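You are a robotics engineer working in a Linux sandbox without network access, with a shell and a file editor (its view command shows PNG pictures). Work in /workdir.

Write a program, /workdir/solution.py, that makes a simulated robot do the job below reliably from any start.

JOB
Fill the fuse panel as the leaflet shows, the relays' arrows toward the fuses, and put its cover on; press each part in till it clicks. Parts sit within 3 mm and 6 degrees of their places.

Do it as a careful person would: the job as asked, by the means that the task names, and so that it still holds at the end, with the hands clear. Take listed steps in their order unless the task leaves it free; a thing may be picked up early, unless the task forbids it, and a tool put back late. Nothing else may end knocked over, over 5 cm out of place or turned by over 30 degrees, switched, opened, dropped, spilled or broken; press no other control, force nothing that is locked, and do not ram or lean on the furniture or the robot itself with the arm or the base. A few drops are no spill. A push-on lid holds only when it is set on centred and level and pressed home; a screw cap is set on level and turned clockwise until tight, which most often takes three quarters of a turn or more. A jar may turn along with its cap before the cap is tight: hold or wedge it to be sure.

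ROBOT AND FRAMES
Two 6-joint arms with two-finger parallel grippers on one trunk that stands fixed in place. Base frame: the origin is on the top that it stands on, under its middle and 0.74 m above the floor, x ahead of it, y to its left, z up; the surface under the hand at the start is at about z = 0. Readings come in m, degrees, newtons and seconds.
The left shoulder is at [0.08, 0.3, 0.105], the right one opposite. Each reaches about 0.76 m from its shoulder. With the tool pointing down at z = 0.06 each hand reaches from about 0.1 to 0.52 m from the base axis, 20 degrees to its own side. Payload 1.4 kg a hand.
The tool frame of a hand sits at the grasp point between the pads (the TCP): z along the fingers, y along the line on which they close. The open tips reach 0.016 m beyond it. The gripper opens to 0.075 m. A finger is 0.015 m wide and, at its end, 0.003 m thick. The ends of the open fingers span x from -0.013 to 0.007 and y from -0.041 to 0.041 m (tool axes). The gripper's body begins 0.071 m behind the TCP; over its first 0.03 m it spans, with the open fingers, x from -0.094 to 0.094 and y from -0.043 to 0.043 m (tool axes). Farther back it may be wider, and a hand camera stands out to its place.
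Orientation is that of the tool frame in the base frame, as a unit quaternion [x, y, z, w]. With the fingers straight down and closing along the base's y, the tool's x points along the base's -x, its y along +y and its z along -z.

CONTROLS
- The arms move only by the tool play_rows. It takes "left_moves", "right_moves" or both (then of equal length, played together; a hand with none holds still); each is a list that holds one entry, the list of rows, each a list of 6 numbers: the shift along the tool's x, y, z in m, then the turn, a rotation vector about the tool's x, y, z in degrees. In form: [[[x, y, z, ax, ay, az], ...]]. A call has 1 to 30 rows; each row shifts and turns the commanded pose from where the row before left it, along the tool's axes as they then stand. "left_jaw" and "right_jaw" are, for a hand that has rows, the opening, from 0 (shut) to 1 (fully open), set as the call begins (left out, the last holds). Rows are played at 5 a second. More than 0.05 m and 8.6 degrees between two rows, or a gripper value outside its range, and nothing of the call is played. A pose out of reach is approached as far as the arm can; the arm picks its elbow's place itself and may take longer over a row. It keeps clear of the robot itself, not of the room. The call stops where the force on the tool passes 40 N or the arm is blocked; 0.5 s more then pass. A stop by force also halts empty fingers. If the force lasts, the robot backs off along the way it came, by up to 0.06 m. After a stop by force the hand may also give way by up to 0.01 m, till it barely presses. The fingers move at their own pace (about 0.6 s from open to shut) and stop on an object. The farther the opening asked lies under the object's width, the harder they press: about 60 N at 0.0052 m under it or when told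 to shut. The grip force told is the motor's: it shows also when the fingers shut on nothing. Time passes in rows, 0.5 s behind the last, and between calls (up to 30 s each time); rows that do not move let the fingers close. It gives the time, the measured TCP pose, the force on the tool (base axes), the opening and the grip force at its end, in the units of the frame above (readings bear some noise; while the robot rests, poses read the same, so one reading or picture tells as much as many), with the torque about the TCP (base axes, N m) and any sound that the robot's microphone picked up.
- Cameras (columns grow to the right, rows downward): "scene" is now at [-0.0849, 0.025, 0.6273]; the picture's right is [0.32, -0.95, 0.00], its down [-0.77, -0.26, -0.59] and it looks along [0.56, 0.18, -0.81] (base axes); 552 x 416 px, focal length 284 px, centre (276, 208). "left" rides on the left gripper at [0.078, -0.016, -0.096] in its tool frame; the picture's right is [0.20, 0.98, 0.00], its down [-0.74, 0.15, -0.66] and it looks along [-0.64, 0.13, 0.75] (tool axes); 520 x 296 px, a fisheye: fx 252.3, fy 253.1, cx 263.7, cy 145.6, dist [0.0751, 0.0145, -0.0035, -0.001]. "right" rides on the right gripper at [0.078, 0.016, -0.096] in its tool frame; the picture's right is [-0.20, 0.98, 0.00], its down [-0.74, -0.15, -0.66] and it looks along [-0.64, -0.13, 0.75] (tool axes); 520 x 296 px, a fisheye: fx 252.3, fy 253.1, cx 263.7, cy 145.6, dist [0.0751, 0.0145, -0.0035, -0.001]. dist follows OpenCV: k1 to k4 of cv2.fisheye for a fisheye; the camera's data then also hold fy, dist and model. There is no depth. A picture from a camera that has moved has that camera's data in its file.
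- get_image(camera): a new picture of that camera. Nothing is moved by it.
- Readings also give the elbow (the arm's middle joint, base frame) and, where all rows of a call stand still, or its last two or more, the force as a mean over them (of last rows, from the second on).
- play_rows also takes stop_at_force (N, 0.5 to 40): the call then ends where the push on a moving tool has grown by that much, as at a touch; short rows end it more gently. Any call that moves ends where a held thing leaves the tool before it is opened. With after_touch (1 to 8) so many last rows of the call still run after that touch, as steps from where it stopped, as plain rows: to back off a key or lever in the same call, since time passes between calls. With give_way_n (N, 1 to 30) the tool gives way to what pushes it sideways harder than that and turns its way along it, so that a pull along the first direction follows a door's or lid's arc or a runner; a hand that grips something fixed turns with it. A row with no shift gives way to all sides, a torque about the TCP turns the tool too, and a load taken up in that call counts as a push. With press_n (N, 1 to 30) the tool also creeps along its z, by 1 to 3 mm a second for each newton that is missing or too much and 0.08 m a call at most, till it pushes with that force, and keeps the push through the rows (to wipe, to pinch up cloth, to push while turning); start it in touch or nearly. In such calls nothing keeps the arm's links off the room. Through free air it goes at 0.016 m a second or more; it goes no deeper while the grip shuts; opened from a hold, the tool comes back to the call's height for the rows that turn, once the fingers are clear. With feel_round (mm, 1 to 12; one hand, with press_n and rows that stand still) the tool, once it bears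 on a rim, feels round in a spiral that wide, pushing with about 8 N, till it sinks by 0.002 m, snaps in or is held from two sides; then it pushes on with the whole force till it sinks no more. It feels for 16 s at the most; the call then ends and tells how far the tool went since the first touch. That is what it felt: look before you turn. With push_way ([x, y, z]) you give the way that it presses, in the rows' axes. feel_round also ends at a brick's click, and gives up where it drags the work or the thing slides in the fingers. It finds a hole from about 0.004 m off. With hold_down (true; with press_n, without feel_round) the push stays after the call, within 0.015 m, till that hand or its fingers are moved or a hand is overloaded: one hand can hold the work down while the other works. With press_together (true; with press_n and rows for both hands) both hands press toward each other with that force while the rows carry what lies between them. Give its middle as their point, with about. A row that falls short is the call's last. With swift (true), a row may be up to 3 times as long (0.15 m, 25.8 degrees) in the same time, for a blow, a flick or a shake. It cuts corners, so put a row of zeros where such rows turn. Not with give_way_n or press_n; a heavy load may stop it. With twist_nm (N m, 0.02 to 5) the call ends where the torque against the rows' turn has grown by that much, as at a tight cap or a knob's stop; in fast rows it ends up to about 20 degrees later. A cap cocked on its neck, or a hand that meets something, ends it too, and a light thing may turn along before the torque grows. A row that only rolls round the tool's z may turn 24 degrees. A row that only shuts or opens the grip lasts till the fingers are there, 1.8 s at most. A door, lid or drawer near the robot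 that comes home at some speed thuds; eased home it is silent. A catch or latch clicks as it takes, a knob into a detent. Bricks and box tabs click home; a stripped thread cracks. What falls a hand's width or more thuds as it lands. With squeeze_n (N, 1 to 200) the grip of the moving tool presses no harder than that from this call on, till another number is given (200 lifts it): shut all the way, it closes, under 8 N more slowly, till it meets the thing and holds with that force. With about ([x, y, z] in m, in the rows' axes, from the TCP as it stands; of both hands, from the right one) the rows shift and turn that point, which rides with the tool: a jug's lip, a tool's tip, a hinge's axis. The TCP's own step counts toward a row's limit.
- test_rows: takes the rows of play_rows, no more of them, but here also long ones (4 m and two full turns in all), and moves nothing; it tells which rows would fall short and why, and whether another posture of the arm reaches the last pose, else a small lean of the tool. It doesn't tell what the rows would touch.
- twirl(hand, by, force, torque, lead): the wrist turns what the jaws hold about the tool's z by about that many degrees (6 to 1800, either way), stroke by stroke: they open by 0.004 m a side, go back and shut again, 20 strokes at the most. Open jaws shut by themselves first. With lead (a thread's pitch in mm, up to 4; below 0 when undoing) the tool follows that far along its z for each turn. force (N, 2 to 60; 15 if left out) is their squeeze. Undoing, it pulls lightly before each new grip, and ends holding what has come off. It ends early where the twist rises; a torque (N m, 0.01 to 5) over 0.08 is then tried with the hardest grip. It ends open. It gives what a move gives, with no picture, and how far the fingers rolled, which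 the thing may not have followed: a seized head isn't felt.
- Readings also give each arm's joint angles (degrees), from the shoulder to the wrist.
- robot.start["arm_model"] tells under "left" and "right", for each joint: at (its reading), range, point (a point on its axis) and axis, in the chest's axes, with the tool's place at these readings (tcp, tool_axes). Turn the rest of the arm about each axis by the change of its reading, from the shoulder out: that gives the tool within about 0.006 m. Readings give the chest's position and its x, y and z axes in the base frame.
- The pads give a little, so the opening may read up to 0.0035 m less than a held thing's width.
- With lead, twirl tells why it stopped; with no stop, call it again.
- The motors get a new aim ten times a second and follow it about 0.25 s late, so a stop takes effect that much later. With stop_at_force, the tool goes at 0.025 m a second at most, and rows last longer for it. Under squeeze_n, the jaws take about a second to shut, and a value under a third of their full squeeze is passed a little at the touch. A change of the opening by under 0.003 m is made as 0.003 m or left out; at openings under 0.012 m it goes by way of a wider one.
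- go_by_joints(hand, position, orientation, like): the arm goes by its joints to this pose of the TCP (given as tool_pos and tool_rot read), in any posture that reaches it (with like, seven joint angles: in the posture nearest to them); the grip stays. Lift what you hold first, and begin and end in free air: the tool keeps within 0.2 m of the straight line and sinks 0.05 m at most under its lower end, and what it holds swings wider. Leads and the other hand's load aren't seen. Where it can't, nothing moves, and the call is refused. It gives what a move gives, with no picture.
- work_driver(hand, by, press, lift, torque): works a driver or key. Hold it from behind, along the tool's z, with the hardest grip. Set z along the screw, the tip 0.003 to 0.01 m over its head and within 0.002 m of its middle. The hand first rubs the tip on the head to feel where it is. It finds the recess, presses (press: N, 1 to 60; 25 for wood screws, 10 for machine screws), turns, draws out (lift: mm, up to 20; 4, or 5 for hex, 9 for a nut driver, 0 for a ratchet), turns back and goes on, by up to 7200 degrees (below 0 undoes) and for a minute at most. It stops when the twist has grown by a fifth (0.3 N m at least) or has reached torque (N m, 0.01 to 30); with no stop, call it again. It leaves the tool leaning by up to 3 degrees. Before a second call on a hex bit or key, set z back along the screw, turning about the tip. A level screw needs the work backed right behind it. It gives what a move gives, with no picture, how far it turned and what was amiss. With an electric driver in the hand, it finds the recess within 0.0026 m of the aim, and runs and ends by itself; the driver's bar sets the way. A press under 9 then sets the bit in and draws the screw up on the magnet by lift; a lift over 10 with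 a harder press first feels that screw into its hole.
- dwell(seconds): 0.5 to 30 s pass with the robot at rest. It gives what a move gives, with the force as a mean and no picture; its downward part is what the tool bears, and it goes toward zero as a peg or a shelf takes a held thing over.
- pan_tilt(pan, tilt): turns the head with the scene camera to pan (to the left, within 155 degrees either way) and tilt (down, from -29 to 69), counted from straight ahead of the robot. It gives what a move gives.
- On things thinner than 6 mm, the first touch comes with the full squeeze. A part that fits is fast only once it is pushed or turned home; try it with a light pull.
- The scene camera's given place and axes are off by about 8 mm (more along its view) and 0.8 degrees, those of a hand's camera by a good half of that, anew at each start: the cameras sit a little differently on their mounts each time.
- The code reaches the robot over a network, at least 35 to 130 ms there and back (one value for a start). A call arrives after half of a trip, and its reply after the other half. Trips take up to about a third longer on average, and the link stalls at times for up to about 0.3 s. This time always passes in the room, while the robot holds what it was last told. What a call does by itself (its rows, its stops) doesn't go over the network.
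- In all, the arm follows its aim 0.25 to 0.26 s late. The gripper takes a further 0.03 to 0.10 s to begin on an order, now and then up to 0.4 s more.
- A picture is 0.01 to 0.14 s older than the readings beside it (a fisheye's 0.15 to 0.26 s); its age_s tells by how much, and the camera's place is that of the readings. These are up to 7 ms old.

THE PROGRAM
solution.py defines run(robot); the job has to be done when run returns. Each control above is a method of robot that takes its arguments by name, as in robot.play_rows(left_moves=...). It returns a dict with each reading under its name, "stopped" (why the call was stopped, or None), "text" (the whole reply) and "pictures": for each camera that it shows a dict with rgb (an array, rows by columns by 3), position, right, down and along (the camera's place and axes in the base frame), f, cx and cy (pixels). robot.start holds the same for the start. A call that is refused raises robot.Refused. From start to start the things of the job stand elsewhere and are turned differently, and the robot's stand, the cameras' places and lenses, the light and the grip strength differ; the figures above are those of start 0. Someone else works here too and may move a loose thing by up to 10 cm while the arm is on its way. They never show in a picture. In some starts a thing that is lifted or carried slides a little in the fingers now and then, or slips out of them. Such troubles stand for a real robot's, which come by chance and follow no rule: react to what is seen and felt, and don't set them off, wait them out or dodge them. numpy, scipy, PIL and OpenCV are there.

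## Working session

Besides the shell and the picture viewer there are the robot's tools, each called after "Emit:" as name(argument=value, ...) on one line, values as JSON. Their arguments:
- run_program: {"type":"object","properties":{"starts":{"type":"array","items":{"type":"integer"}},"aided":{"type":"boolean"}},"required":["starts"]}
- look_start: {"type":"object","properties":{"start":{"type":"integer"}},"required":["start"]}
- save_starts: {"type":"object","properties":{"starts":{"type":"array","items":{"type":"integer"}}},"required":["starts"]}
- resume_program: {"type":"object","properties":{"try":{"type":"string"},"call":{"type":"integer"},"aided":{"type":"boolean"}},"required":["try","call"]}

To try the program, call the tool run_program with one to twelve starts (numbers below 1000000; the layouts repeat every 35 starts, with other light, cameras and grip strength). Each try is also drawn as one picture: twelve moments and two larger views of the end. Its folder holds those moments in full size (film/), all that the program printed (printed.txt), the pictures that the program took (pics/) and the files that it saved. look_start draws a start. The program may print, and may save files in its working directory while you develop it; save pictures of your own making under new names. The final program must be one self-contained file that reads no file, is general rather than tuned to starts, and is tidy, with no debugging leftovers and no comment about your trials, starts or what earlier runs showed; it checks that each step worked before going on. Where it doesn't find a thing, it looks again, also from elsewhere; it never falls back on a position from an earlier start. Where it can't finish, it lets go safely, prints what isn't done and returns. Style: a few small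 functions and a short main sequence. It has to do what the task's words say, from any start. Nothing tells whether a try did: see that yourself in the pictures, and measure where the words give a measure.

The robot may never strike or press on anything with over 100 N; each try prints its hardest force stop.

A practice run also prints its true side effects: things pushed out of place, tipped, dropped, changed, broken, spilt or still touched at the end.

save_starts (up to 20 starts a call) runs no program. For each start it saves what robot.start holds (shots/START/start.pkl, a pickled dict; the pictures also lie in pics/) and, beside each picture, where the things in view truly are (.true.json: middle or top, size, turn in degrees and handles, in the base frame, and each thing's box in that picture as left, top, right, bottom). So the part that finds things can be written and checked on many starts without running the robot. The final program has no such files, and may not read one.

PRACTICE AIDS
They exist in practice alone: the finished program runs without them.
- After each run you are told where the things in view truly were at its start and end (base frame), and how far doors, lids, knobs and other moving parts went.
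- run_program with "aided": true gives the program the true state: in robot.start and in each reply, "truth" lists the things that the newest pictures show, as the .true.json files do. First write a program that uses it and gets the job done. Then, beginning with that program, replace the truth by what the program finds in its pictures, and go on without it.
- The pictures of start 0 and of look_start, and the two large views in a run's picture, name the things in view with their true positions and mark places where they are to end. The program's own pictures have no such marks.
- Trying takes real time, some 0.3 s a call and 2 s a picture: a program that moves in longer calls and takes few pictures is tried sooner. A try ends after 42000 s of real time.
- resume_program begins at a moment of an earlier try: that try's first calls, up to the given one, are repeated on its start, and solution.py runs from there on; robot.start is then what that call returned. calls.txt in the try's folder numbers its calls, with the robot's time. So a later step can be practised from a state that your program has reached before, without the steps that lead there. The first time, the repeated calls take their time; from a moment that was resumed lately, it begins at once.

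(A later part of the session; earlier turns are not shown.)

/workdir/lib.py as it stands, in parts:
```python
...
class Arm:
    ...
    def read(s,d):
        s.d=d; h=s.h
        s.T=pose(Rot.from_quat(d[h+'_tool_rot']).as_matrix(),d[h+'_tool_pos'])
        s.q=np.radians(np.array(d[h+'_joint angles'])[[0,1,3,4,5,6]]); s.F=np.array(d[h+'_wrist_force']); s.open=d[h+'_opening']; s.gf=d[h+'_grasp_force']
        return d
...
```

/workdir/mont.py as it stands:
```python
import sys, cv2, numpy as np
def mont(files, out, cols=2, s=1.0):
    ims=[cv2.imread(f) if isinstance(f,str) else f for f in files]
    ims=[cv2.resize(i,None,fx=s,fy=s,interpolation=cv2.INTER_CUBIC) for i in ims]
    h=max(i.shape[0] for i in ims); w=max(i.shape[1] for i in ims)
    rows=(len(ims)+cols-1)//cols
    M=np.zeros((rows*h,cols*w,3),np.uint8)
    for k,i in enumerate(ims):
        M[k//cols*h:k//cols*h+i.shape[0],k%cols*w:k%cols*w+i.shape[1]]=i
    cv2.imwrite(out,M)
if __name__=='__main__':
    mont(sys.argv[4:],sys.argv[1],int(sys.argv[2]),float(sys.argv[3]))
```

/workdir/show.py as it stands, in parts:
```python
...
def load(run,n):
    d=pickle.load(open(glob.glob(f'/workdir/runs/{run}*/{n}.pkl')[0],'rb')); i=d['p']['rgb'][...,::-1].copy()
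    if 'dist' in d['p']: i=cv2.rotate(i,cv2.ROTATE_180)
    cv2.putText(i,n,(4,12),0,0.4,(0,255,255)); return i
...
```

```bash
mkdir -p /workdir/src /workdir/dev; cd /workdir; cat > src/10_geom.py <<'E'
"""Fill the fuse panel as the leaflet shows and put its cover on."""
import itertools
from dataclasses import dataclass

import cv2
import numpy as np
from scipy.spatial.transform import Rotation

MM = 0.001
DEG = np.pi / 180
X, Y, Z = np.eye(3)


class Trouble(Exception):
    """A step did not work out; the message says which."""


# ---------------------------------------------------------------- poses and boxes

def turn(axis, angle):
    """Rotation matrices about a fixed unit axis."""
    k = np.cross(np.eye(3), axis)
    angle = np.asarray(angle, float)[..., None, None]
    return np.eye(3) + np.sin(angle) * k + (1 - np.cos(angle)) * (k @ k)


def pose(position=(0, 0, 0), axes=np.eye(3)):
    position, axes = np.asarray(position, float), np.asarray(axes, float)
    out = np.zeros(np.broadcast_shapes(position.shape[:-1], axes.shape[:-2]) + (4, 4))
    out[..., :3, :3], out[..., :3, 3], out[..., 3, 3] = axes, position, 1
    return out


def spin(axis, angle):
    return pose(axes=turn(axis, angle))


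def twist(step):
    """The pose of a shift and a rotation vector, given as six numbers."""
    step = np.asarray(step, float)
    axes = Rotation.from_rotvec(step[..., 3:].reshape(-1, 3)).as_matrix()
    return pose(step[..., :3], axes.reshape(step.shape[:-1] + (3, 3)))


def untwist(frame):
    turns = Rotation.from_matrix(frame[..., :3, :3].reshape(-1, 3, 3)).as_rotvec()
    return np.concatenate([frame[..., :3, 3], turns.reshape(frame.shape[:-2] + (3,))], -1)


def inv(frame):
    axes = np.swapaxes(frame[..., :3, :3], -1, -2)
    return pose(-(axes @ frame[..., :3, 3:])[..., 0], axes)


def place(frame, points):
    """Points (n, 3) given in one or many frames, as seen from outside."""
    return np.asarray(points, float) @ np.swapaxes(frame[..., :3, :3], -1, -2) + frame[..., None, :3, 3]


def norm(vectors):
    return np.linalg.norm(vectors, axis=-1)


def unit(vectors):
    vectors = np.asarray(vectors, float)
    return vectors / (norm(vectors)[..., None] + 1e-12)


def wrap(angle):
    return (angle + np.pi) % (2 * np.pi) - np.pi


def heading(vector):
    return np.arctan2(vector[..., 1], vector[..., 0])


def grid(*ranges):
    return np.stack(np.meshgrid(*ranges, indexing='ij'), -1).reshape(-1, len(ranges)).astype(float)


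@dataclass
class Box:
    frame: np.ndarray
    half: np.ndarray

    @staticmethod
    def spanning(xs, ys, zs):
        """The box between these limits, given in millimetres."""
        limits = np.array([xs, ys, zs], float) * MM
        return Box(pose(limits.mean(1)), np.ptp(limits, axis=1) / 2)

    def at(self, frame):
        return Box(frame @ self.frame, self.half)

    def corners(self):
        return place(self.frame, grid(*[(-1, 1)] * 3) * self.half)

    def distance(self, points):
        out = np.abs((points - self.frame[:3, 3]) @ self.frame[:3, :3]) - self.half
        return norm(np.maximum(out, 0)) + np.minimum(out.max(-1), 0)


def fit(residuals, guess, steps, rounds=6):
    """Gauss-Newton; residuals maps many parameter vectors at once to rows of errors."""
    guess = np.array(guess, float)
    for _ in range(rounds):
        errors = residuals(guess + np.r_[[np.zeros(len(guess))], np.diag(steps)])
        weight = (1 + (errors[0] / 2) ** 2) ** -0.5
        slopes = (errors[1:] - errors[0]).T * weight[:, None]
        guess -= np.linalg.lstsq(slopes, errors[0] * weight, rcond=None)[0] * steps
    return guess
E
cat > src/20_cam.py <<'E'


# ---------------------------------------------------------------- pictures

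class View:
    """A picture together with the best known pose of its camera."""

    def __init__(self, picture, frame=None):
        self.rgb = np.asarray(picture['rgb'], np.float32)
        self.focal = np.array([picture['f'], picture.get('fy', picture['f'])])
        self.centre = np.array([picture['cx'], picture['cy']])
        self.dist = picture.get('dist')
        if frame is None:
            axes = np.array([picture['right'], picture['down'], picture['along']]).T
            frame = pose(picture['position'], Rotation.from_matrix(axes).as_matrix())
        self.frame = frame

    def stretch(self, angle):
        return 1 + angle ** 2 * np.polyval(self.dist[::-1], angle ** 2)

    def project(self, local):
        if self.dist is None:
            return local[..., :2] / np.maximum(local[..., 2:], 1e-3) * self.focal + self.centre
        radius = norm(local[..., :2])[..., None] + 1e-12
        angle = np.minimum(np.arctan2(radius, local[..., 2:]), 1.5)
        return local[..., :2] / radius * angle * self.stretch(angle) * self.focal + self.centre

    def pixels(self, points):
        return self.project((points - self.frame[:3, 3]) @ self.frame[:3, :3])

    def rays(self, pixels):
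        flat = (np.asarray(pixels, float) - self.centre) / self.focal
        depth = np.ones(flat.shape[:-1] + (1,))
        if self.dist is not None:
            angle = bent = norm(flat)[..., None] + 1e-12
            for _ in range(10):
                angle = bent / self.stretch(angle)
            flat, depth = flat / bent * np.sin(angle), np.cos(angle)
        return unit(np.concatenate([flat, depth], -1)) @ self.frame[:3, :3].T

    def on_level(self, pixels, height):
        rays = self.rays(pixels)
        return self.frame[:3, 3] + rays * (height - self.frame[2, 3]) / np.minimum(rays[..., 2:], -1e-3)

    def shows(self, pixels, margin=0):
        return ((pixels >= margin) & (pixels <= np.array(self.rgb.shape[1::-1]) - 1 - margin)).all(-1)

    def flatten(self, image, frame, half, step):
        """The plane z = 0 of a frame as a map: rows run along its x, columns along its y."""
        xs, ys = (np.arange(-round(h / step), round(h / step) + 1) * step for h in half)
        spots = self.pixels(place(frame, grid(xs, ys, [0]))).reshape(len(xs), len(ys), 2)
        return cv2.remap(image, spots.astype(np.float32), None, cv2.INTER_CUBIC)


def peak(scores):
    """The best score of a match and its offset from the middle, in fractions of cells."""
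    cell = np.array(np.unravel_index(scores.argmax(), scores.shape))
    if (cell == 0).any() or (cell == np.array(scores.shape) - 1).any():
        return 0, np.zeros(2)
    i, j = cell
    fine = [(a - c) / (2 * (a - 2 * b + c) - 1e-9) for a, b, c in (scores[i - 1:i + 2, j], scores[i, j - 1:j + 2])]
    return scores[i, j], cell + fine - (np.array(scores.shape) - 1) / 2
E
python3 - <<'E'
import pickle,numpy as np,cv2
O,L,T=pickle.load(open('/workdir/cal2.pkl','rb'))
from mont import mont
ims=[cv2.cvtColor((np.clip(T[k],0,1)*255).astype(np.uint8),cv2.COLOR_GRAY2BGR) for k in sorted(T)]
print(sorted(T)); print(L*1000)
mont(ims,'/workdir/v/a.png',4,3)
E
```

```text
['20f', '20r', '30f', '40f', '40r', '50f', '60f']
[[ 30.31250885  84.03817376]
 [ 30.31250885  42.06358352]
 [ 30.31250885   0.08899328]
 [ 30.31250885 -41.88559696]
 [ 30.31250885 -83.8601872 ]
 [-21.          75.        ]
 [-21.          45.        ]
 [-21.          15.        ]
 [-21.         -15.        ]
 [-21.         -45.        ]
 [-21.         -75.        ]
 [-72.94291755  75.        ]
 [-72.94291755  45.        ]
 [-72.94291755  15.        ]
 [-72.94291755 -15.        ]
 [-72.94291755 -45.        ]
 [-72.94291755 -75.        ]]
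```

View /workdir/v/a.png

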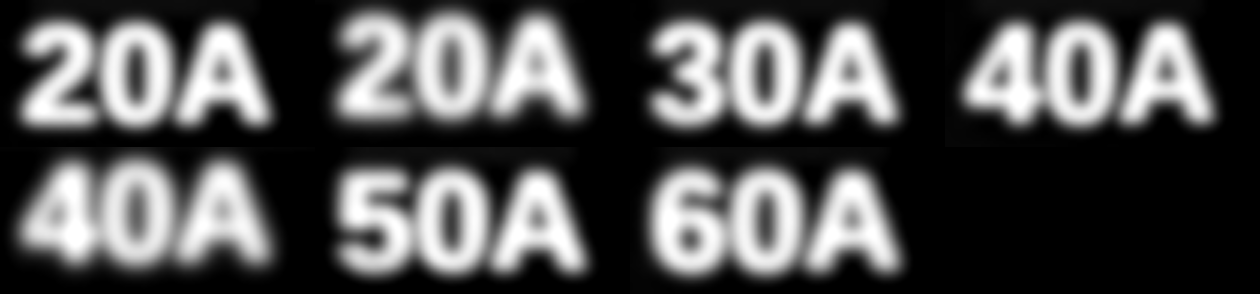

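```bash
cd /workdir; cat > src/30_panel.py <<'E'


# ---------------------------------------------------------------- the panel

PANEL_TOP = 42 * MM
# The leaflet's rows in the order of its steps, each from left to right.
RELAY_ROW = ['grey', 'white', 'grey', 'grey', 'white']
FUSE_ROWS = [['red', 'green', 'yellow', 'blue', 'orange', 'green'],
             ['yellow', 'blue', 'red', 'yellow', 'orange', 'green']]
RATING = {'grey': 40, 'white': 20, 'yellow': 20, 'green': 30, 'orange': 40, 'red': 50, 'blue': 60}
LABEL_STEP = 0.25 * MM


@dataclass
class Socket:
    colour: str
    mouth: np.ndarray
    label: np.ndarray


# The panel's frame lies in the middle of its top, with x toward the relays and y to the left.
SOCKETS = [Socket(colour, np.array([x, pitch * ((len(row) - 1) / 2 - i), 0]) * MM,
                  np.array([x - 22, pitch * ((len(row) - 1) / 2 - i), 0]) * MM)
           for row, x, pitch in zip([RELAY_ROW] + FUSE_ROWS, (53, 1, -51), (42, 30, 30))
           for i, colour in enumerate(row)]
LABELS = np.array([socket.label for socket in SOCKETS])


def label_print(rating):
    """The rating as it is printed before a socket, in the layout of View.flatten."""
    sheet = np.zeros((49, 105), np.float32)
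    for sign, (left, right) in zip(f'{rating}A', ((12, 35), (37, 60), (62, 93))):
        glyph = cv2.putText(np.zeros((240, 240), np.uint8), sign, (40, 200), cv2.FONT_HERSHEY_SIMPLEX, 7, 255, 36)
        x, y, width, height = cv2.boundingRect(glyph)
        sheet[8:41, left:right] = cv2.resize(glyph[y:y + height, x:x + width], (right - left, 33), interpolation=cv2.INTER_AREA)
    return cv2.GaussianBlur(sheet, (0, 0), 2.2)[::-1, ::-1].copy()


PRINTS = [label_print(RATING[socket.colour]) for socket in SOCKETS]


def label_contrast(view, frame, half, step):
    """A map of the panel's plane in which only small light marks on dark ground stand out."""
    light = view.flatten(view.rgb[..., :2].mean(-1), frame, half, step)
    size = int(13 * MM / step) | 1
    ground = cv2.morphologyEx(light, cv2.MORPH_OPEN, np.ones((size, size)))
    return np.clip((light - ground) / (ground + 25) - 0.2, 0, 1.5) * (ground < 110)


def match_labels(view, frame, reach, yaws, scales=(1,)):
    """Search the plane around a frame for the pattern of all labels; gives score, frame and scale."""
    step, half = 2 * MM, np.array([96, 116]) * MM
    marks = label_contrast(view, frame, half + reach, step).astype(np.float32)
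    cells = grid(*[np.arange(-round(h / step), round(h / step) + 1) * step for h in half], [0])
    best = (-1, frame, 1)
    for yaw, scale in itertools.product(yaws, scales):
        away = np.abs((cells @ turn(Z, yaw) / scale)[:, None] - LABELS)
        pattern = ((away[..., 0] < 4.5 * MM) & (away[..., 1] < 10 * MM)).any(1).astype(np.float32)
        pattern = cv2.GaussianBlur(pattern.reshape(-1, 2 * round(half[1] / step) + 1), (0, 0), 1)
        score, shift = peak(cv2.matchTemplate(marks + np.float32(1e-3) * np.sin(np.arange(marks.shape[1], dtype=np.float32)),
                                              pattern, cv2.TM_CCOEFF_NORMED))
        if score > best[0]:
            best = (score, frame @ pose([*shift * step, 0], turn(Z, yaw)), scale)
    return best


def read_labels(view, panel, reach, least):
    """The labels that are recognised near their expected places, and their pixels."""
    light, found, spots = view.rgb[..., :2].mean(-1), [], []
    for i, (label, sheet) in enumerate(zip(LABELS, PRINTS)):
        frame = panel @ pose(label)
        if view.shows(view.pixels(place(frame, grid((-5, 5), (-11, 11), [0]) * MM))).all():
            patch = view.flatten(light, frame, np.array(sheet.shape) // 2 * LABEL_STEP + reach, LABEL_STEP)
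            score, shift = peak(cv2.matchTemplate(patch, sheet, cv2.TM_CCOEFF_NORMED))
            if score > least:
                found.append(i)
                spots.append(view.pixels(place(frame, [[*shift * LABEL_STEP, 0]]))[0])
    return np.array(found, int), np.array(spots)


def sight_panel(view, panel, rough):
    """Correct the view's pose by the labels. Gives the labels seen and their pixels, or None."""
    guess = view.frame
    if rough:
        _, seen, scale = match_labels(view, panel, 50 * MM, np.arange(-6, 7, 2) * DEG, (0.88, 0.94, 1, 1.06, 1.12))
        local = inv(seen) @ guess
        view.frame = panel @ pose(local[:3, 3] / scale, local[:3, :3])
    for reach, least in ((8 * MM, 0.66), (4 * MM, 0.7), (2 * MM, 0.8)):
        found, spots = read_labels(view, panel, reach, least)
        if len(found) < 4:
            break
        points, start = place(panel, LABELS[found]), view.frame

        def misses(steps):
            errors = view.project(place(inv(start @ twist(steps)), points)) - spots
            return np.concatenate([errors.reshape(len(steps), -1) / 0.2, steps / np.repeat([6 * MM, 2 * DEG], 3)], 1)

        view.frame = start @ twist(fit(misses, np.zeros(6), np.full(6, 1e-5), 10))
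    else:
        good = norm(view.pixels(points) - spots) < 0.6
        if good.sum() >= max(4, 0.7 * len(good)):
            return found[good], spots[good]
    view.frame = guess
    return None
E
cat > build.py <<'E'
import glob,sys
src=''.join(open(f).read() for f in sorted(glob.glob('/workdir/src/*.py')))
open('/workdir/core.py','w').write(src)
if len(sys.argv)>1:
    if sys.argv[1]!='final': src+='\n\n'+open('/workdir/dev/hooks.py').read()+'\n\n'+open(f'/workdir/dev/{sys.argv[1]}.py').read()
    open('/workdir/solution.py','w').write(src)
E
python3 build.py; cat > t1.py <<'E'
from core import *
import pickle,time
O,L,T=pickle.load(open('cal2.pkl','rb'))
from mont import mont
mont([cv2.cvtColor(label_print(r)[::-1,::-1].astype(np.uint8),cv2.COLOR_GRAY2BGR) for r in (20,30,40,50,60)],'v/a.png',4,3)
res=[[] for _ in LABELS]; t=time.time(); bad=0; n=[]
for o in O:
    v=View(o['d']['p']); P=pose([0.332,-0.014 if o['run']=='007_start3/' else -0.004,0.042])
    r=sight_panel(v,P,True)
    if r is None: print('none',o['run'],o['h'],o['k']); continue
    D=untwist(inv(o['C'])@inv(P)@v.frame); n.append(len(r[0]))
    if norm(D[:3])>0.003: print(o['run'],o['h'],o['k'],len(r[0]),(D[:3]*1000).round(1))
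    v.frame=o['C']
    for i,s in zip(*r): res[i].append((v.on_level(s,0)-LABELS[i])[:2]*1000)
print(time.time()-t,np.mean(n))
for i,r in enumerate(res): print(RATING[SOCKETS[i].colour],np.mean(r,0).round(2),np.std(r,0).round(2),len(r))
P=pickle.load(open('panels.pkl','rb'))
for s in range(40):
    v=View(pickle.load(open(f'shots/{s}/start.pkl','rb'))['pictures']['scene'])
    sc,F,_=match_labels(v,pose([0.33,0,PANEL_TOP]),np.array([0.16,0.32]),np.arange(-12,13,2)*DEG)
    print(s,round(sc,2),(F[:2,3]-P[s%35][1:3]).round(3),end=' | ')
E
python3 t1.py
```

```text
none 007_start3/ r 4
none 007_start3/ r 9
none 007_start3/ r 11
none 007_start3/ r 17
none 007_start3/ r 22
none 007_start3/ r 29
none 007_start3/ r 32
none 007_start3/ r 33
007_start32/ r 4 6 [ 38.6 -13.9 -25.3]
none 007_start32/ r 20
25.97666883468628 12.807407407407407
40 [-0.17  0.79] [0.07 0.07] 84
20 [-0.06  0.89] [0.05 0.06] 96
40 [-0.18  0.79] [0.06 0.07] 91
40 [-0.19  0.82] [0.06 0.06] 89
20 [-0.09  1.02] [0.06 0.06] 88
50 [-0.08  0.91] [0.06 0.08] 100
30 [-0.08  0.91] [0.06 0.07] 110
20 [0.03 0.88] [0.06 0.06] 123
60 [-0.03  0.81] [0.06 0.06] 114
40 [0.39 0.84] [4.84 0.28] 114
30 [-0.12  0.99] [0.04 0.06] 105
20 [0.   0.86] [0.04 0.05] 86
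60 [0.49 0.77] [5.25 0.05] 97
50 [0.41 0.83] [5.01 0.04] 107
20 [0.5  0.86] [4.76 0.04] 118
40 [0.42 0.8 ] [4.93 0.03] 110
30 [0.52 0.96] [5.24 0.05] 97
0 0.65 [-0.004  0.001] | 1 0.93 [-0.004  0.   ] | 2 0.88 [-0.003  0.001] | 3 0.78 [-0.003  0.001] | 4 0.86 [-0.002  0.002] | 5 0.77 [-0.003  0.001] | 6 0.85 [-0.004  0.   ] | 7 0.78 [-0.003  0.002] | 8 0.71 [-0.004 -0.   ] | 9 0.72 [-0.002  0.001] | 10 0.84 [-0.002  0.002] | 11 0.67 [-0.003 -0.001] | 12 0.87 [-0.002  0.   ] | 13 0.89 [-0.003  0.002] | 14 0.74 [-0.003  0.   ] | 15 0.7 [-0.004  0.001] | 16 0.89 [-0.003  0.001] | 17 0.92 [-0.002  0.   ] | 18 0.6 [-0.003  0.002] | 19 0.92 [-0.002  0.002] | 20 0.87 [-0.002  0.001] | 21 0.86 [-0.002  0.001] | 22 0.93 [-0.002  0.002] | 23 0.91 [-0.003  0.002] | 24 0.89 [-0.003 -0.002] | 25 0.72 [-0.003  0.002] | 26 0.91 [-0.002  0.001] | 27 0.79 [-0.003  0.001] | 28 0.86 [-0.002  0.   ] | 29 0.69 [-0.003  0.001] | 30 0.67 [0.05  0.002] | 31 0.65 [-0.004  0.002] | 32 0.9 [-0.002  0.   ] | 33 0.79 [-0.002  0.001] | 34 0.92 [-0.004 -0.001] | 35 0.91 [0.004 0.002] | 36 0.87 [-0.02  -0.009] | 37 0.91 [ 0.003 -0.013] | 38 0.77 [-0.003  0.02 ] | 39 0.84 [ 0.006 -0.003] | 
```

```bash
cd /workdir; cat > t2.py <<'E'
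from core import *
import pickle,json,glob
P=pickle.load(open('panels.pkl','rb'))
def truth(s):
    out={}
    for f in glob.glob(f'shots/{s}/pics/*.true.json'):
        j=json.load(open(f)); j=j if isinstance(j,list) else j.get('things',j)
        for t in j: out[(t['name'],tuple(t['centre']))]=t
    return list(out.values())
if __name__=='__main__':
  print(truth(0)[0])
  for s in range(35):
    T=truth(s); l=[t for t in T if 'leaflet' in t['name']]; c=[t for t in T if 'cover' in t['name']]
    print(s,np.round(P[s][1:3],2),len(T),[(t['centre'],t['yaw'],t['size']) for t in l],[(t['centre'][:2],t['yaw']) for t in c])
E
python3 t2.py
```

```text
{'name': 'fifty amp fuse', 'centre': [0.217, 0.349, 0.005], 'size': [0.009, 0.029, 0.034], 'yaw': 175.0, 'tilt': 90, 'foot_top_z': [0.0, 0.009], 'box': [374, -162, 452, -105]}
0 [0.32 0.19] 16 [] []
1 [ 0.34 -0.2 ] 16 [] []
2 [ 0.33 -0.2 ] 16 [] []
3 [ 0.33 -0.01] 16 [] []
4 [0.32 0.1 ] 16 [] []
5 [0.33 0.2 ] 16 [] []
6 [ 0.32 -0.22] 16 [] []
7 [ 0.34 -0.21] 16 [] []
8 [ 0.35 -0.19] 16 [] []
9 [ 0.34 -0.19] 16 [] []
10 [0.33 0.2 ] 16 [] []
11 [ 0.32 -0.15] 16 [] []
12 [0.32 0.2 ] 16 [] []
13 [ 0.32 -0.1 ] 16 [] []
14 [0.32 0.2 ] 16 [] []
15 [0.34 0.1 ] 16 [] []
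16 [ 0.33 -0.21] 16 [] []
17 [0.33 0.19] 16 [] []
18 [0.33 0.2 ] 16 [] []
19 [ 0.28 -0.13] 16 [] []
20 [0.33 0.1 ] 16 [] []
21 [ 0.33 -0.15] 16 [] []
22 [0.33 0.1 ] 16 [] []
23 [ 0.33 -0.21] 16 [] []
24 [ 0.32 -0.03] 16 [] []
25 [ 0.32 -0.16] 16 [] []
26 [ 0.33 -0.1 ] 16 [] [([0.541, -0.329], -123.0)]
27 [ 0.24 -0.01] 16 [] []
28 [0.32 0.21] 16 [] []
29 [ 0.33 -0.01] 16 [] []
30 [ 0.27 -0.  ] 16 [] []
31 [ 0.35 -0.16] 16 [] []
32 [ 0.33 -0.  ] 16 [] []
33 [0.34 0.2 ] 16 [] []
34 [0.33 0.21] 16 [] []
```

```bash
cd /workdir; cat > src/40_arm.py <<'E'


# ---------------------------------------------------------------- the arms

JOINT_AXES = (Z, Y, Y, Y, X, Z)
LINKS = np.array([[0, 0, 0], [20, 0, 105], [0, 0, 264], [245, 0, 60], [0, 0, -74], [0, 0, 0]]) * MM
FLANGE = pose([-44 * MM, 0, -166.3 * MM], np.diag([-1., 1, -1]))
JOINT_RANGE = np.array([[-145, -85, -85, -175, -85, -115], [145, 115, 83, -5, 85, 115]]) * DEG
FRICTION = np.array([0.3, 1.0, 0.8, 0.68, 0.67, 0.6]) * DEG
BACKLASH = np.array([0.16, 0.06, 0, 0.02, 0.08, 0.08]) * DEG
# What is to be learnt of an arm: joint offsets, sag, joint scale errors and the shift of its camera.
FLAW_GUESS = np.r_[np.zeros(6), np.array([0, 0.02, 0.2, 0.34, 0.3, 0.15]) * DEG, np.zeros(12)]
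FLAW_SPREAD = np.r_[np.full(6, 1.6 * DEG), np.array([0.01, 0.04, 0.05, 0.08, 0.25, 0.15]) * DEG,
                    np.full(6, 0.004), np.full(3, 3.5 * MM), np.full(3, 0.4 * DEG)]
FULL_OPENING = 75 * MM
TIP = 16 * MM


class Arm:
    """One arm. Joint angles named q are true ones; read and aim are in the motors' own terms."""

    def __init__(self, robot, name):
        self.robot, self.name = robot, name
        self.side = 1 if name == 'left' else -1
        self.base = np.array([0.06, 0.3 * self.side, 0])
        axes = np.array([[0.2 * self.side, 0.98, 0], [-0.74, 0.15 * self.side, -0.66], [-0.64, 0.13 * self.side, 0.75]])
        self.mount = pose([0.078, -0.016 * self.side, -0.096], Rotation.from_matrix(axes.T).as_matrix())
        self.flaws, self.sightings = FLAW_GUESS.copy(), []
        self.friction = FRICTION.copy()
        self.load = None
        self.note(robot.start)
        self.aim = self.read

    def chain(self, q):
        """The frames of the six joints and of the tool."""
        frames = [pose(self.base)]
        for j, (link, axis) in enumerate(zip(LINKS, JOINT_AXES)):
            frames.append(frames[-1] @ pose(link, turn(axis, q[..., j])))
        return frames[1:] + [frames[-1] @ FLANGE]

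    def tool_at(self, q):
        return self.chain(q)[-1]

    def solve(self, tool):
        """Joint angles for tool poses, and how far they stay from the joints' ends (below 0: out of reach)."""
        wrist = tool @ inv(FLANGE)
        spot = wrist[..., :3, 3] - self.base
        q1 = heading(spot)
        rest = turn(Z, -q1) @ wrist[..., :3, :3]
        pitch = wrap(np.arctan2(rest[..., 0, 2], rest[..., 2, 2]) + 0.5) - 0.5
        q5 = -np.arcsin(np.clip(rest[..., 1, 2], -1, 1))
        q6 = np.arctan2(rest[..., 1, 0], rest[..., 1, 1])
        out = norm(spot[..., :2]) - LINKS[1, 0] - LINKS[4, 2] * np.sin(pitch)
        up = spot[..., 2] - LINKS[1, 2] - LINKS[4, 2] * np.cos(pitch)
        upper, fore = LINKS[2, 2], norm(LINKS[3])
        cosine = (out ** 2 + up ** 2 - upper ** 2 - fore ** 2) / (2 * upper * fore)
        bend = np.arccos(np.clip(cosine, -1, 1))
        q2 = np.arctan2(out, up) - np.arctan2(fore * np.sin(bend), upper + fore * np.cos(bend))
        q3 = bend - np.arctan2(LINKS[3, 0], LINKS[3, 2])
        q = np.stack([q1, q2, q3, pitch - q2 - q3, q5, q6], -1)
        room = np.minimum(q - JOINT_RANGE[0], JOINT_RANGE[1] - q).min(-1)
        return q, np.minimum(room, np.minimum(bend - 15 * DEG, (norm(spot[..., :2]) - 0.07) * 5))

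    def weight_torques(self, q):
        frames = self.chain(q)
        masses = ((frames[2][..., :3, 3], 1.2, 2), (frames[3][..., :3, 3], 1.0, 3),
                  (place(frames[6], [[0, 0, -0.1]])[..., 0, :], 1.0, 6))
        return np.stack([sum(mass * (np.cross(spot - frames[j][..., :3, 3], -9.8 * Z) * (frames[j][..., :3, :3] @ axis)).sum(-1)
                             for spot, mass, borne_by in masses if j < borne_by)
                         for j, axis in enumerate(JOINT_AXES)], -1)

    def misreading(self, q, way, flaws):
        """By how much the true joint angles exceed the read ones."""
        return (flaws[..., :6] + flaws[..., 6:12] * self.weight_torques(q)
                + flaws[..., 12:18] * (q - JOINT_RANGE.mean(0)) - BACKLASH * way)

    def camera_at(self, read, way, flaws):
        return self.tool_at(read + self.misreading(read, way, flaws)) @ self.mount @ twist(flaws[..., 18:])

    def as_read(self, q, way):
        return q - self.misreading(q - self.flaws[:6], way, self.flaws)

    @property
    def way(self):
        """The side on which each joint leans against its friction."""
        return np.tanh((self.aim - self.read) / 0.003)

    @property
    def q(self):
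        return self.read + self.misreading(self.read, self.way, self.flaws)

    @property
    def tool(self):
        return self.tool_at(self.q)

    @property
    def eye(self):
        """The camera's pose in the tool frame."""
        return self.mount @ twist(self.flaws[18:])

    def note(self, reply):
        self.reply = reply
        axes = Rotation.from_quat(reply[self.name + '_tool_rot']).as_matrix()
        self.read = self.solve(pose(reply[self.name + '_tool_pos'], axes))[0]
        self.opening = reply[self.name + '_opening']

    def look(self):
        picture = self.robot.get_image(camera=self.name)['pictures'][self.name]
        return View(picture, self.tool @ self.eye)

    def jump(self, q):
        """Go by the robot's own joint move, which also makes the commanded pose known again."""
        aim = self.as_read(q, 0)
        tool = self.tool_at(aim)
        self.note(self.robot.go_by_joints(hand=self.name, position=tool[:3, 3].tolist(),
                                          orientation=Rotation.from_matrix(tool[:3, :3]).as_quat().tolist()))
        self.aim = aim

    def send(self, aims, opening=None, **options):
        """Play the rows that lead the motors' aim through these joint angles."""
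        aims = np.r_[[self.aim], aims]
        while True:
            tools = self.tool_at(aims)
            rows = untwist(inv(tools[:-1]) @ tools[1:])
            long = np.flatnonzero((norm(rows[:, :3]) > 0.049) | (norm(rows[:, 3:]) > 8.5 * DEG))
            if not len(long):
                break
            aims = np.insert(aims, long + 1, (aims[long] + aims[long + 1]) / 2, axis=0)
        rows[:, 3:] /= DEG
        if opening is not None:
            options[self.name + '_jaw'] = float(np.clip(opening / FULL_OPENING, 0, 1))
        for first in range(0, len(rows), 30):
            self.note(self.robot.play_rows(**{self.name + '_moves': [rows[first:first + 30].tolist()]}, **options))
            self.aim = aims[min(first + 30, len(rows))]
            if self.reply['stopped']:
                self.aim = self.read
                raise Trouble(f'the {self.name} arm was stopped: {self.reply["stopped"]}')

    def follow(self, path, opening=None):
        """Move through true joint angles, aiming past them by what friction holds back."""
        ways, way, last = [], np.sign(self.way), self.q
        for q in path:
            moves = np.abs(q - last) > 0.05 * DEG
            way, last = np.where(moves, np.sign(q - last), way), np.where(moves, q, last)
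            ways.append(way)
        self.send(self.as_read(np.array(path), np.array(ways)) + self.friction * ways, opening)

    def line(self, goal, step=12 * MM, start=None):
        """Joint angles along the straight way to a tool pose."""
        start = self.tool if start is None else start
        change = untwist(inv(start) @ goal)
        count = int(max(norm(change[:3]) / step, norm(change[3:]) / (step * 3))) + 1
        q, room = self.solve(start @ twist(np.outer(np.arange(1, count + 1) / count, change)))
        if room.min() < -2 * DEG:
            raise Trouble(f'the {self.name} arm cannot reach along its way')
        return q

    def grip(self, opening, rows=3, **options):
        self.send([self.aim] * rows, opening, **options)


def glide(start, goal, pace=6 * DEG):
    """Joint angles along the straight way in joint space, slowing toward the end."""
    count = int(np.abs(goal - start).max() / pace) + 1
    shares = np.r_[np.arange(1, count), count - 0.35, count] / count
    return start + np.outer(shares, goal - start)


def calibrate(arms, panel):
    """Fit the arms' flaws and the panel's place to all sightings of the panel."""
    corners = grid((-60, 40), (-70, 70), [0]) * MM

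    def misses(trials):
        panels = pose(trials[:, :3], turn(Z, trials[:, 3]))[:, None]
        errors = [(trials[:, 2:3] - PANEL_TOP) / (0.3 * MM), (trials[:, :2] - panel[:2, 3]) / 0.05]
        for arm, flaws in zip(arms, np.split(trials[:, 4:], 2, axis=1)):
            errors.append((flaws - FLAW_GUESS) / FLAW_SPREAD)
            if arm.sightings:
                read, way, seen = (np.array(column) for column in zip(*arm.sightings))
                expected = inv(arm.camera_at(read, way, flaws[:, None])) @ panels
                errors.append((place(expected, corners) - place(seen, corners)).reshape(len(trials), -1) / (0.8 * MM))
        return np.concatenate(errors, 1)

    guess = np.r_[panel[:3, 3], heading(panel[:3, 0]), arms[0].flaws, arms[1].flaws]
    best = fit(misses, guess, np.full(len(guess), 1e-6), 8)
    arms[0].flaws, arms[1].flaws = np.split(best[4:], 2)
    return pose(best[:3], turn(Z, best[3]))
E
python3 build.py; cat > t3.py <<'E'
from core import *
import pickle,time
np.set_printoptions(precision=2,suppress=True,linewidth=170)
O,L,T=pickle.load(open('cal2.pkl','rb'))
class R: start=pickle.load(open('shots/0/start.pkl','rb'))
arms=[Arm(R,'left'),Arm(R,'right')]
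print(arms[0].read/DEG,arms[1].read/DEG, R.start['left_joint angles'])
q=np.random.uniform(*JOINT_RANGE,(2000,6)); qq,room=arms[0].solve(arms[0].tool_at(q)); print((np.abs(qq-q).max(1)<1e-6)[room>0].mean(),(room>0).mean())
for run in ('007_start3/','007_start32/'):
  for n in (36,12,8,5):
    S=[[],[]]
    for o in O:
        if o['run']!=run: continue
        a=arms[o['h']=='r']; r=a.solve(o['d']['T'])[0]; c=a.solve(o['d']['cmd'])[0]
        S[o['h']=='r'].append((r,np.tanh((c-r)/0.003),inv(o['C'])@pose([0,0.87*MM,0])))
    for a,s in zip(arms,S): a.sightings=s[:n]; a.flaws=FLAW_GUESS.copy()
    t=time.time(); P=calibrate(arms,pose([0.33,0,0.042])); t=time.time()-t
    for a,s in zip(arms,S):
        r,w,seen=(np.array(c) for c in zip(*s))
        e=(place(P@inv(seen),[[0,-0.02,0.13]])-place(a.camera_at(r,w,a.flaws),[[0,-0.02,0.13]]))[:,0]*1000
        print(run,n,round(t,2),P[:3,3]*1000,np.sqrt((e**2).mean(0)),a.flaws[:6]/DEG,a.eye[:3,3]*1000)
E
python3 t3.py
```

```text
[ -0.6   25.14 -13.68 -10.78  -0.81   0.82] [  0.63  25.97 -16.43  -8.3    0.7   -0.85] [0.6, 25.2, 0.0, 76.2, 79.3, 89.2, 0.8]
0.9485801995395242 0.6515
007_start3/ 36 0.05 [325.82  -7.92  42.01] [0.37 0.38 0.45] [-1.56 -0.16 -0.82 -1.16 -0.51 -0.87] [ 77.6  -15.21 -92.97]
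007_start3/ 36 0.05 [325.82  -7.92  42.01] [0.56 0.38 0.35] [-1.34  0.23 -0.75  2.62 -0.6   2.32] [ 78.2   15.24 -95.14]
007_start3/ 12 0.02 [325.72  -8.26  41.93] [0.39 0.41 0.49] [-1.65 -0.4  -0.94 -1.35 -0.46 -0.76] [ 77.38 -15.44 -92.66]
007_start3/ 12 0.02 [325.72  -8.26  41.93] [0.5  0.45 0.39] [-1.37 -0.16 -0.55  2.4  -0.65  2.37] [ 77.56  15.34 -95.1 ]
007_start3/ 8 0.02 [326.98  -9.26  41.93] [0.53 0.51 0.5 ] [-1.54  0.04 -1.49 -1.09 -0.46 -0.86] [ 77.48 -15.7  -92.35]
007_start3/ 8 0.02 [326.98  -9.26  41.93] [0.56 0.56 0.56] [-1.44 -0.13 -0.58  2.31 -0.82  2.55] [ 77.67  15.18 -95.47]
007_start3/ 5 0.02 [326.64  -8.28  41.95] [0.41 0.53 0.44] [-1.43 -0.1  -1.17 -1.23 -0.4  -1.02] [ 77.79 -15.56 -92.52]
007_start3/ 5 0.02 [326.64  -8.28  41.95] [0.74 0.67 0.52] [-1.31 -0.19 -0.6   2.33 -0.81  2.19] [ 77.72  15.45 -94.61]
007_start32/ 36 0.05 [325.17   6.16  42.08] [0.49 0.39 0.46] [ 0.97  0.09 -0.48  1.97  0.54 -2.2 ] [  81.41  -11.71 -103.92]
007_start32/ 36 0.05 [325.17   6.16  42.08] [0.5  0.34 0.5 ] [ 0.18 -0.01 -0.73  0.16  1.51 -1.25] [ 82.21  17.52 -93.63]
007_start32/ 12 0.02 [324.67   5.52  41.93] [0.44 0.43 0.49] [ 0.73 -0.4  -0.6   1.76  0.62 -1.96] [  81.13  -11.87 -103.37]
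007_start32/ 12 0.02 [324.67   5.52  41.93] [0.61 0.35 0.55] [ 0.13 -0.36 -0.48 -0.05  1.46 -1.19] [ 81.73  17.79 -94.01]
007_start32/ 8 0.02 [325.71   4.58  41.94] [0.56 0.55 0.49] [ 0.85 -0.07 -1.    1.99  0.53 -1.89] [  80.76  -12.3  -102.84]
007_start32/ 8 0.02 [325.71   4.58  41.94] [0.6  0.6  0.72] [ 0.14 -0.39 -0.29 -0.38  1.3  -0.9 ] [ 81.4  17.5 -95. ]
007_start32/ 5 0.02 [325.68   5.78  41.96] [0.6  0.62 0.7 ] [ 0.91 -0.18 -0.59  1.77  0.56 -1.73] [  80.67  -12.47 -102.96]
007_start32/ 5 0.02 [325.68   5.78  41.96] [0.63 0.7  0.89] [ 0.42 -0.28 -0.53 -0.34  1.15 -0.92] [ 81.19  17.12 -94.58]
```

```bash
cd /workdir; cat > src/50_room.py <<'E'


# ---------------------------------------------------------------- keeping clear

# Sections of a finger in millimetres: z, then its span along x and its thickness.
FINGER = np.array([[-71, -90, 8, 20], [-55, -60, 10, 26], [-40, -45, 10, 22], [-20, -32, 8, 13],
                   [-10, -25, 7.5, 8.5], [0, -18, 7, 6], [16, -6, 6, 3]])
FINGER_LEVELS = (16, 12, 8, 4, 0, -5, -10, -20, -30, -40, -50, -60, -71)
HAND_BOXES = [Box.spanning((-94, 8), (-43, 43), (-87, -71)), Box.spanning((0, 96), (-30, 30), (-118, -84))]
POLE = [Box.spanning((-50, -10), (-20, 20), (0, 700)), Box.spanning((-80, 20), (-50, 50), (0, 30))]
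PANEL_BOXES = [Box.spanning((-86, 86), (-111, 111), (-42, 3)), Box.spanning((-12, 12), (-132, 132), (-42, -35))]


def finger_section(z):
    return [np.interp(z, FINGER[:, 0], FINGER[:, i]) for i in (1, 2, 3)]


def hand_points(opening):
    """Points on the fingers, the gripper's body and the camera, in the tool frame."""
    points = []
    for z in FINGER_LEVELS:
        low, high, thick = finger_section(z)
        xs = np.linspace(low, high, int((high - low) / (6 if z > -12 else 16)) + 2)
        inner = opening / MM / 2
        points.append(grid(xs, (-inner - thick, -inner, inner, inner + thick), [z]) * MM)
    shell = grid((-1, -0.5, 0, 0.5, 1), (-1, 0, 1), (-1, 1))
    return np.concatenate(points + [place(box.frame, shell * box.half) for box in HAND_BOXES])


def hand_boxes(opening):
    boxes = list(HAND_BOXES)
    for near, far in zip(FINGER_LEVELS, FINGER_LEVELS[1:]):
        low, high, thick = finger_section((near + far) / 2)
        boxes += [Box.spanning((low, high), side * (opening / MM / 2 + np.array([0, thick])), (far, near)) for side in (-1, 1)]
    return boxes


# Balls that cover the links: the joint that carries them, their place and their radius.
ARM_BALLS = ([(0, (0, 0, 35), 48), (0, (10, 0, 100), 55)] + [(1, (0, 0, z), 45) for z in (60, 110, 160, 210, 264)]
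             + [(2, (x, 0, 60), 38) for x in (20, 70, 120, 170, 210)] + [(3, (0, 0, 0), 45), (4, (0, 0, 0), 45)]
             + [(5, (0, 0, -35), 36), (5, (0, 0, -65), 36)])
BALL_RADII = np.array([radius for _, _, radius in ARM_BALLS]) * MM


def arm_balls(frames):
    return np.concatenate([place(frames[joint], [np.array(spot) * MM]) for joint, spot, _ in ARM_BALLS], -2)


def gap_to(boxes, points, radii=0):
    """The least distance from each set of points to the boxes, counted up to 5 cm."""
    gaps = np.full(points.shape[:-2], 0.05)
    middle = points.mean(-2)
    extent = (norm(points - middle[..., None, :]) + radii).max(-1)
    for box in boxes:
        near = box.distance(middle) - extent < gaps
        gaps[near] = np.minimum(gaps[near], (box.distance(points[near]) - radii).min(-1))
    return gaps


def ball_gap(points, radii, balls, ball_radii):
    return (norm(points[..., :, None, :] - balls[..., None, :, :]) - ball_radii).min(-1).__sub__(radii).min(-1)
E
python3 build.py; cat > t4.py <<'E'
from core import *
import pickle,time
np.set_printoptions(precision=2,suppress=True,linewidth=170)
class R: start=pickle.load(open('shots/0/start.pkl','rb'))
L,Rr=Arm(R,'left'),Arm(R,'right')
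rots=Rotation.random(6000,random_state=1).as_matrix()
P=pose([0.33,0,0.042]); boxes=POLE+[b.at(P) for b in PANEL_BOXES]
for al in (60,75,90,105,120,-90,-105,-120):
  G=pose([0,0,0.016])@spin(Y,al*DEG)@pose([0,0,-0.013])
  for fl in (90,-90):
   for be in (0,):
    T=spin(Z,fl*DEG)@pose([0,0,0.005])@spin(Y,be*DEG)@pose([0,0,-0.011])
    gg=gap_to([b.at(G) for b in hand_boxes(0.029)],place(T[None],hand_points(0.019)))[0]
    best=[]
    for pos in grid((0.12,0.17,0.22,0.28),(-0.08,0,0.08),(0.06,0.1,0.15)):
        F=pose(pos,rots)
        q1,r1=L.solve(F@G); q2,r2=Rr.solve(F@T); ok=np.minimum(r1,r2)>5*DEG
        if not ok.any(): continue
        F,q1,q2,r=F[ok],q1[ok],q2[ok],np.minimum(r1,r2)[ok]
        h1=place(F@G,hand_points(0.029)); h2=place(F@T,hand_points(0.02)); b1=arm_balls(L.chain(q1)); b2=arm_balls(Rr.chain(q2))
        g=np.min([h1[...,2].min(-1)-0.02,h2[...,2].min(-1)-0.02,gap_to(boxes,h1),gap_to(boxes,h2),gap_to(boxes,b1,BALL_RADII),gap_to(boxes,b2,BALL_RADII),(b1[:,2:,2]-BALL_RADII[2:]).min(-1),(b2[:,2:,2]-BALL_RADII[2:]).min(-1),ball_gap(b1,BALL_RADII,b2,BALL_RADII)],0)
        for i in np.flatnonzero(g>0.015): best.append((r[i]/DEG,pos,F[i,:3,2],q1[i]/DEG,q2[i]/DEG))
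    best.sort(key=lambda b:-b[0]); print(al,fl,be,'gap',round(gg*1000,1),len(best),*([round(best[0][0]),*[x.round(2 if abs(x).max()<1.1 else 0) for x in best[0][1:]]] if best else []))
E
time python3 t4.py
```

```text
60 90 0 gap 0.8 1069 37 [0.28 0.08 0.15] [ 0.85  0.38 -0.37] [-31. -17.  29. -43.  -6.  72.] [ 71.  -4.  39. -96. -43. -78.]
60 -90 0 gap 0.8 1114 40 [0.22 0.08 0.1 ] [ 0.71  0.29 -0.65] [-29. -17.  43. -45. -22.  75.] [ 88.  17.  20. -62. -44.  67.]
75 90 0 gap 3.7 1148 44 [0.28 0.08 0.15] [ 0.78  0.35 -0.52] [-16. -13.  37. -51. -38.  69.] [ 69.  -1.  27. -76. -38. -71.]
75 -90 0 gap 3.7 988 38 [0.22 0.08 0.1 ] [ 0.62  0.22 -0.75] [-17.  -2.  42. -43. -46.  61.] [ 87.  18.  13. -50. -37.  68.]
90 90 0 gap 6.2 1112 38 [0.28 0.08 0.15] [ 0.84  0.45 -0.31] [-12. -14.  43. -62. -47.  64.] [  71.   -4.   41. -103.  -40.  -53.]
90 -90 0 gap 6.2 806 35 [0.22 0.   0.1 ] [ 0.71  0.29 -0.65] [-31.   9.  32. -52. -50.  71.] [ 88.  -0.  39. -65. -44.  68.]
105 90 0 gap 7.8 882 36 [0.28 0.08 0.15] [ 0.54  0.75 -0.39] [-11. -13.  42. -53. -47.  79.] [  56.   -7.   43. -103.   -1.  -55.]
105 -90 0 gap 7.8 520 31 [0.22 0.   0.15] [ 0.68  0.53 -0.5 ] [-30.   3.  27. -41. -50.  77.] [ 87. -17.  51. -82. -41.  84.]
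120 90 0 gap 8.9 624 31 [0.28 0.08 0.15] [ 0.44  0.84 -0.33] [ -9.  -3.  35. -41. -54.  74.] [  51.   -5.   47. -112.   11.  -62.]
120 -90 0 gap 8.9 314 26 [0.22 0.08 0.1 ] [ 0.09  0.89 -0.44] [-10.  -1.  49. -37. -56.  89.] [  66.   -7.   57. -113.   16.   87.]
-90 90 0 gap -0.5 1678 37 [0.12 0.   0.15] [ 0.28  0.67 -0.69] [-67. -23.  34. -49. -25. -35.] [ 98. -27.  45. -60. -22.  73.]
-90 -90 0 gap -0.5 4179 49 [0.28 0.   0.15] [ 0.19  0.75 -0.63] [-47.  -9.  25. -54. -19. -44.] [ 36.  -8.  32. -68.  30. -44.]
-105 90 0 gap 2.6 1270 37 [0.12 0.   0.15] [ 0.25  0.68 -0.69] [-57. -29.  45. -62. -42. -34.] [ 97. -28.  46. -61. -19.  71.]
-105 -90 0 gap 2.6 3131 46 [0.28 0.   0.15] [ 0.21  0.81 -0.56] [-42. -13.  32. -62. -31. -47.] [ 35. -10.  37. -76.  33. -47.]
-120 90 0 gap 5.3 879 29 [0.17 0.08 0.15] [-0.05  0.9  -0.43] [-28. -28.  41. -34. -55. -46.] [ 72. -18.  52. -96.  19.  83.]
-120 -90 0 gap 5.3 2058 41 [ 0.28 -0.08  0.15] [ 0.19  0.75 -0.63] [ -46.   -5.   42. -102.  -39.  -31.] [ 21. -15.  36. -56.  39. -30.]
real	0m11.586s
user	0m11.462s
sys	0m0.316s
```

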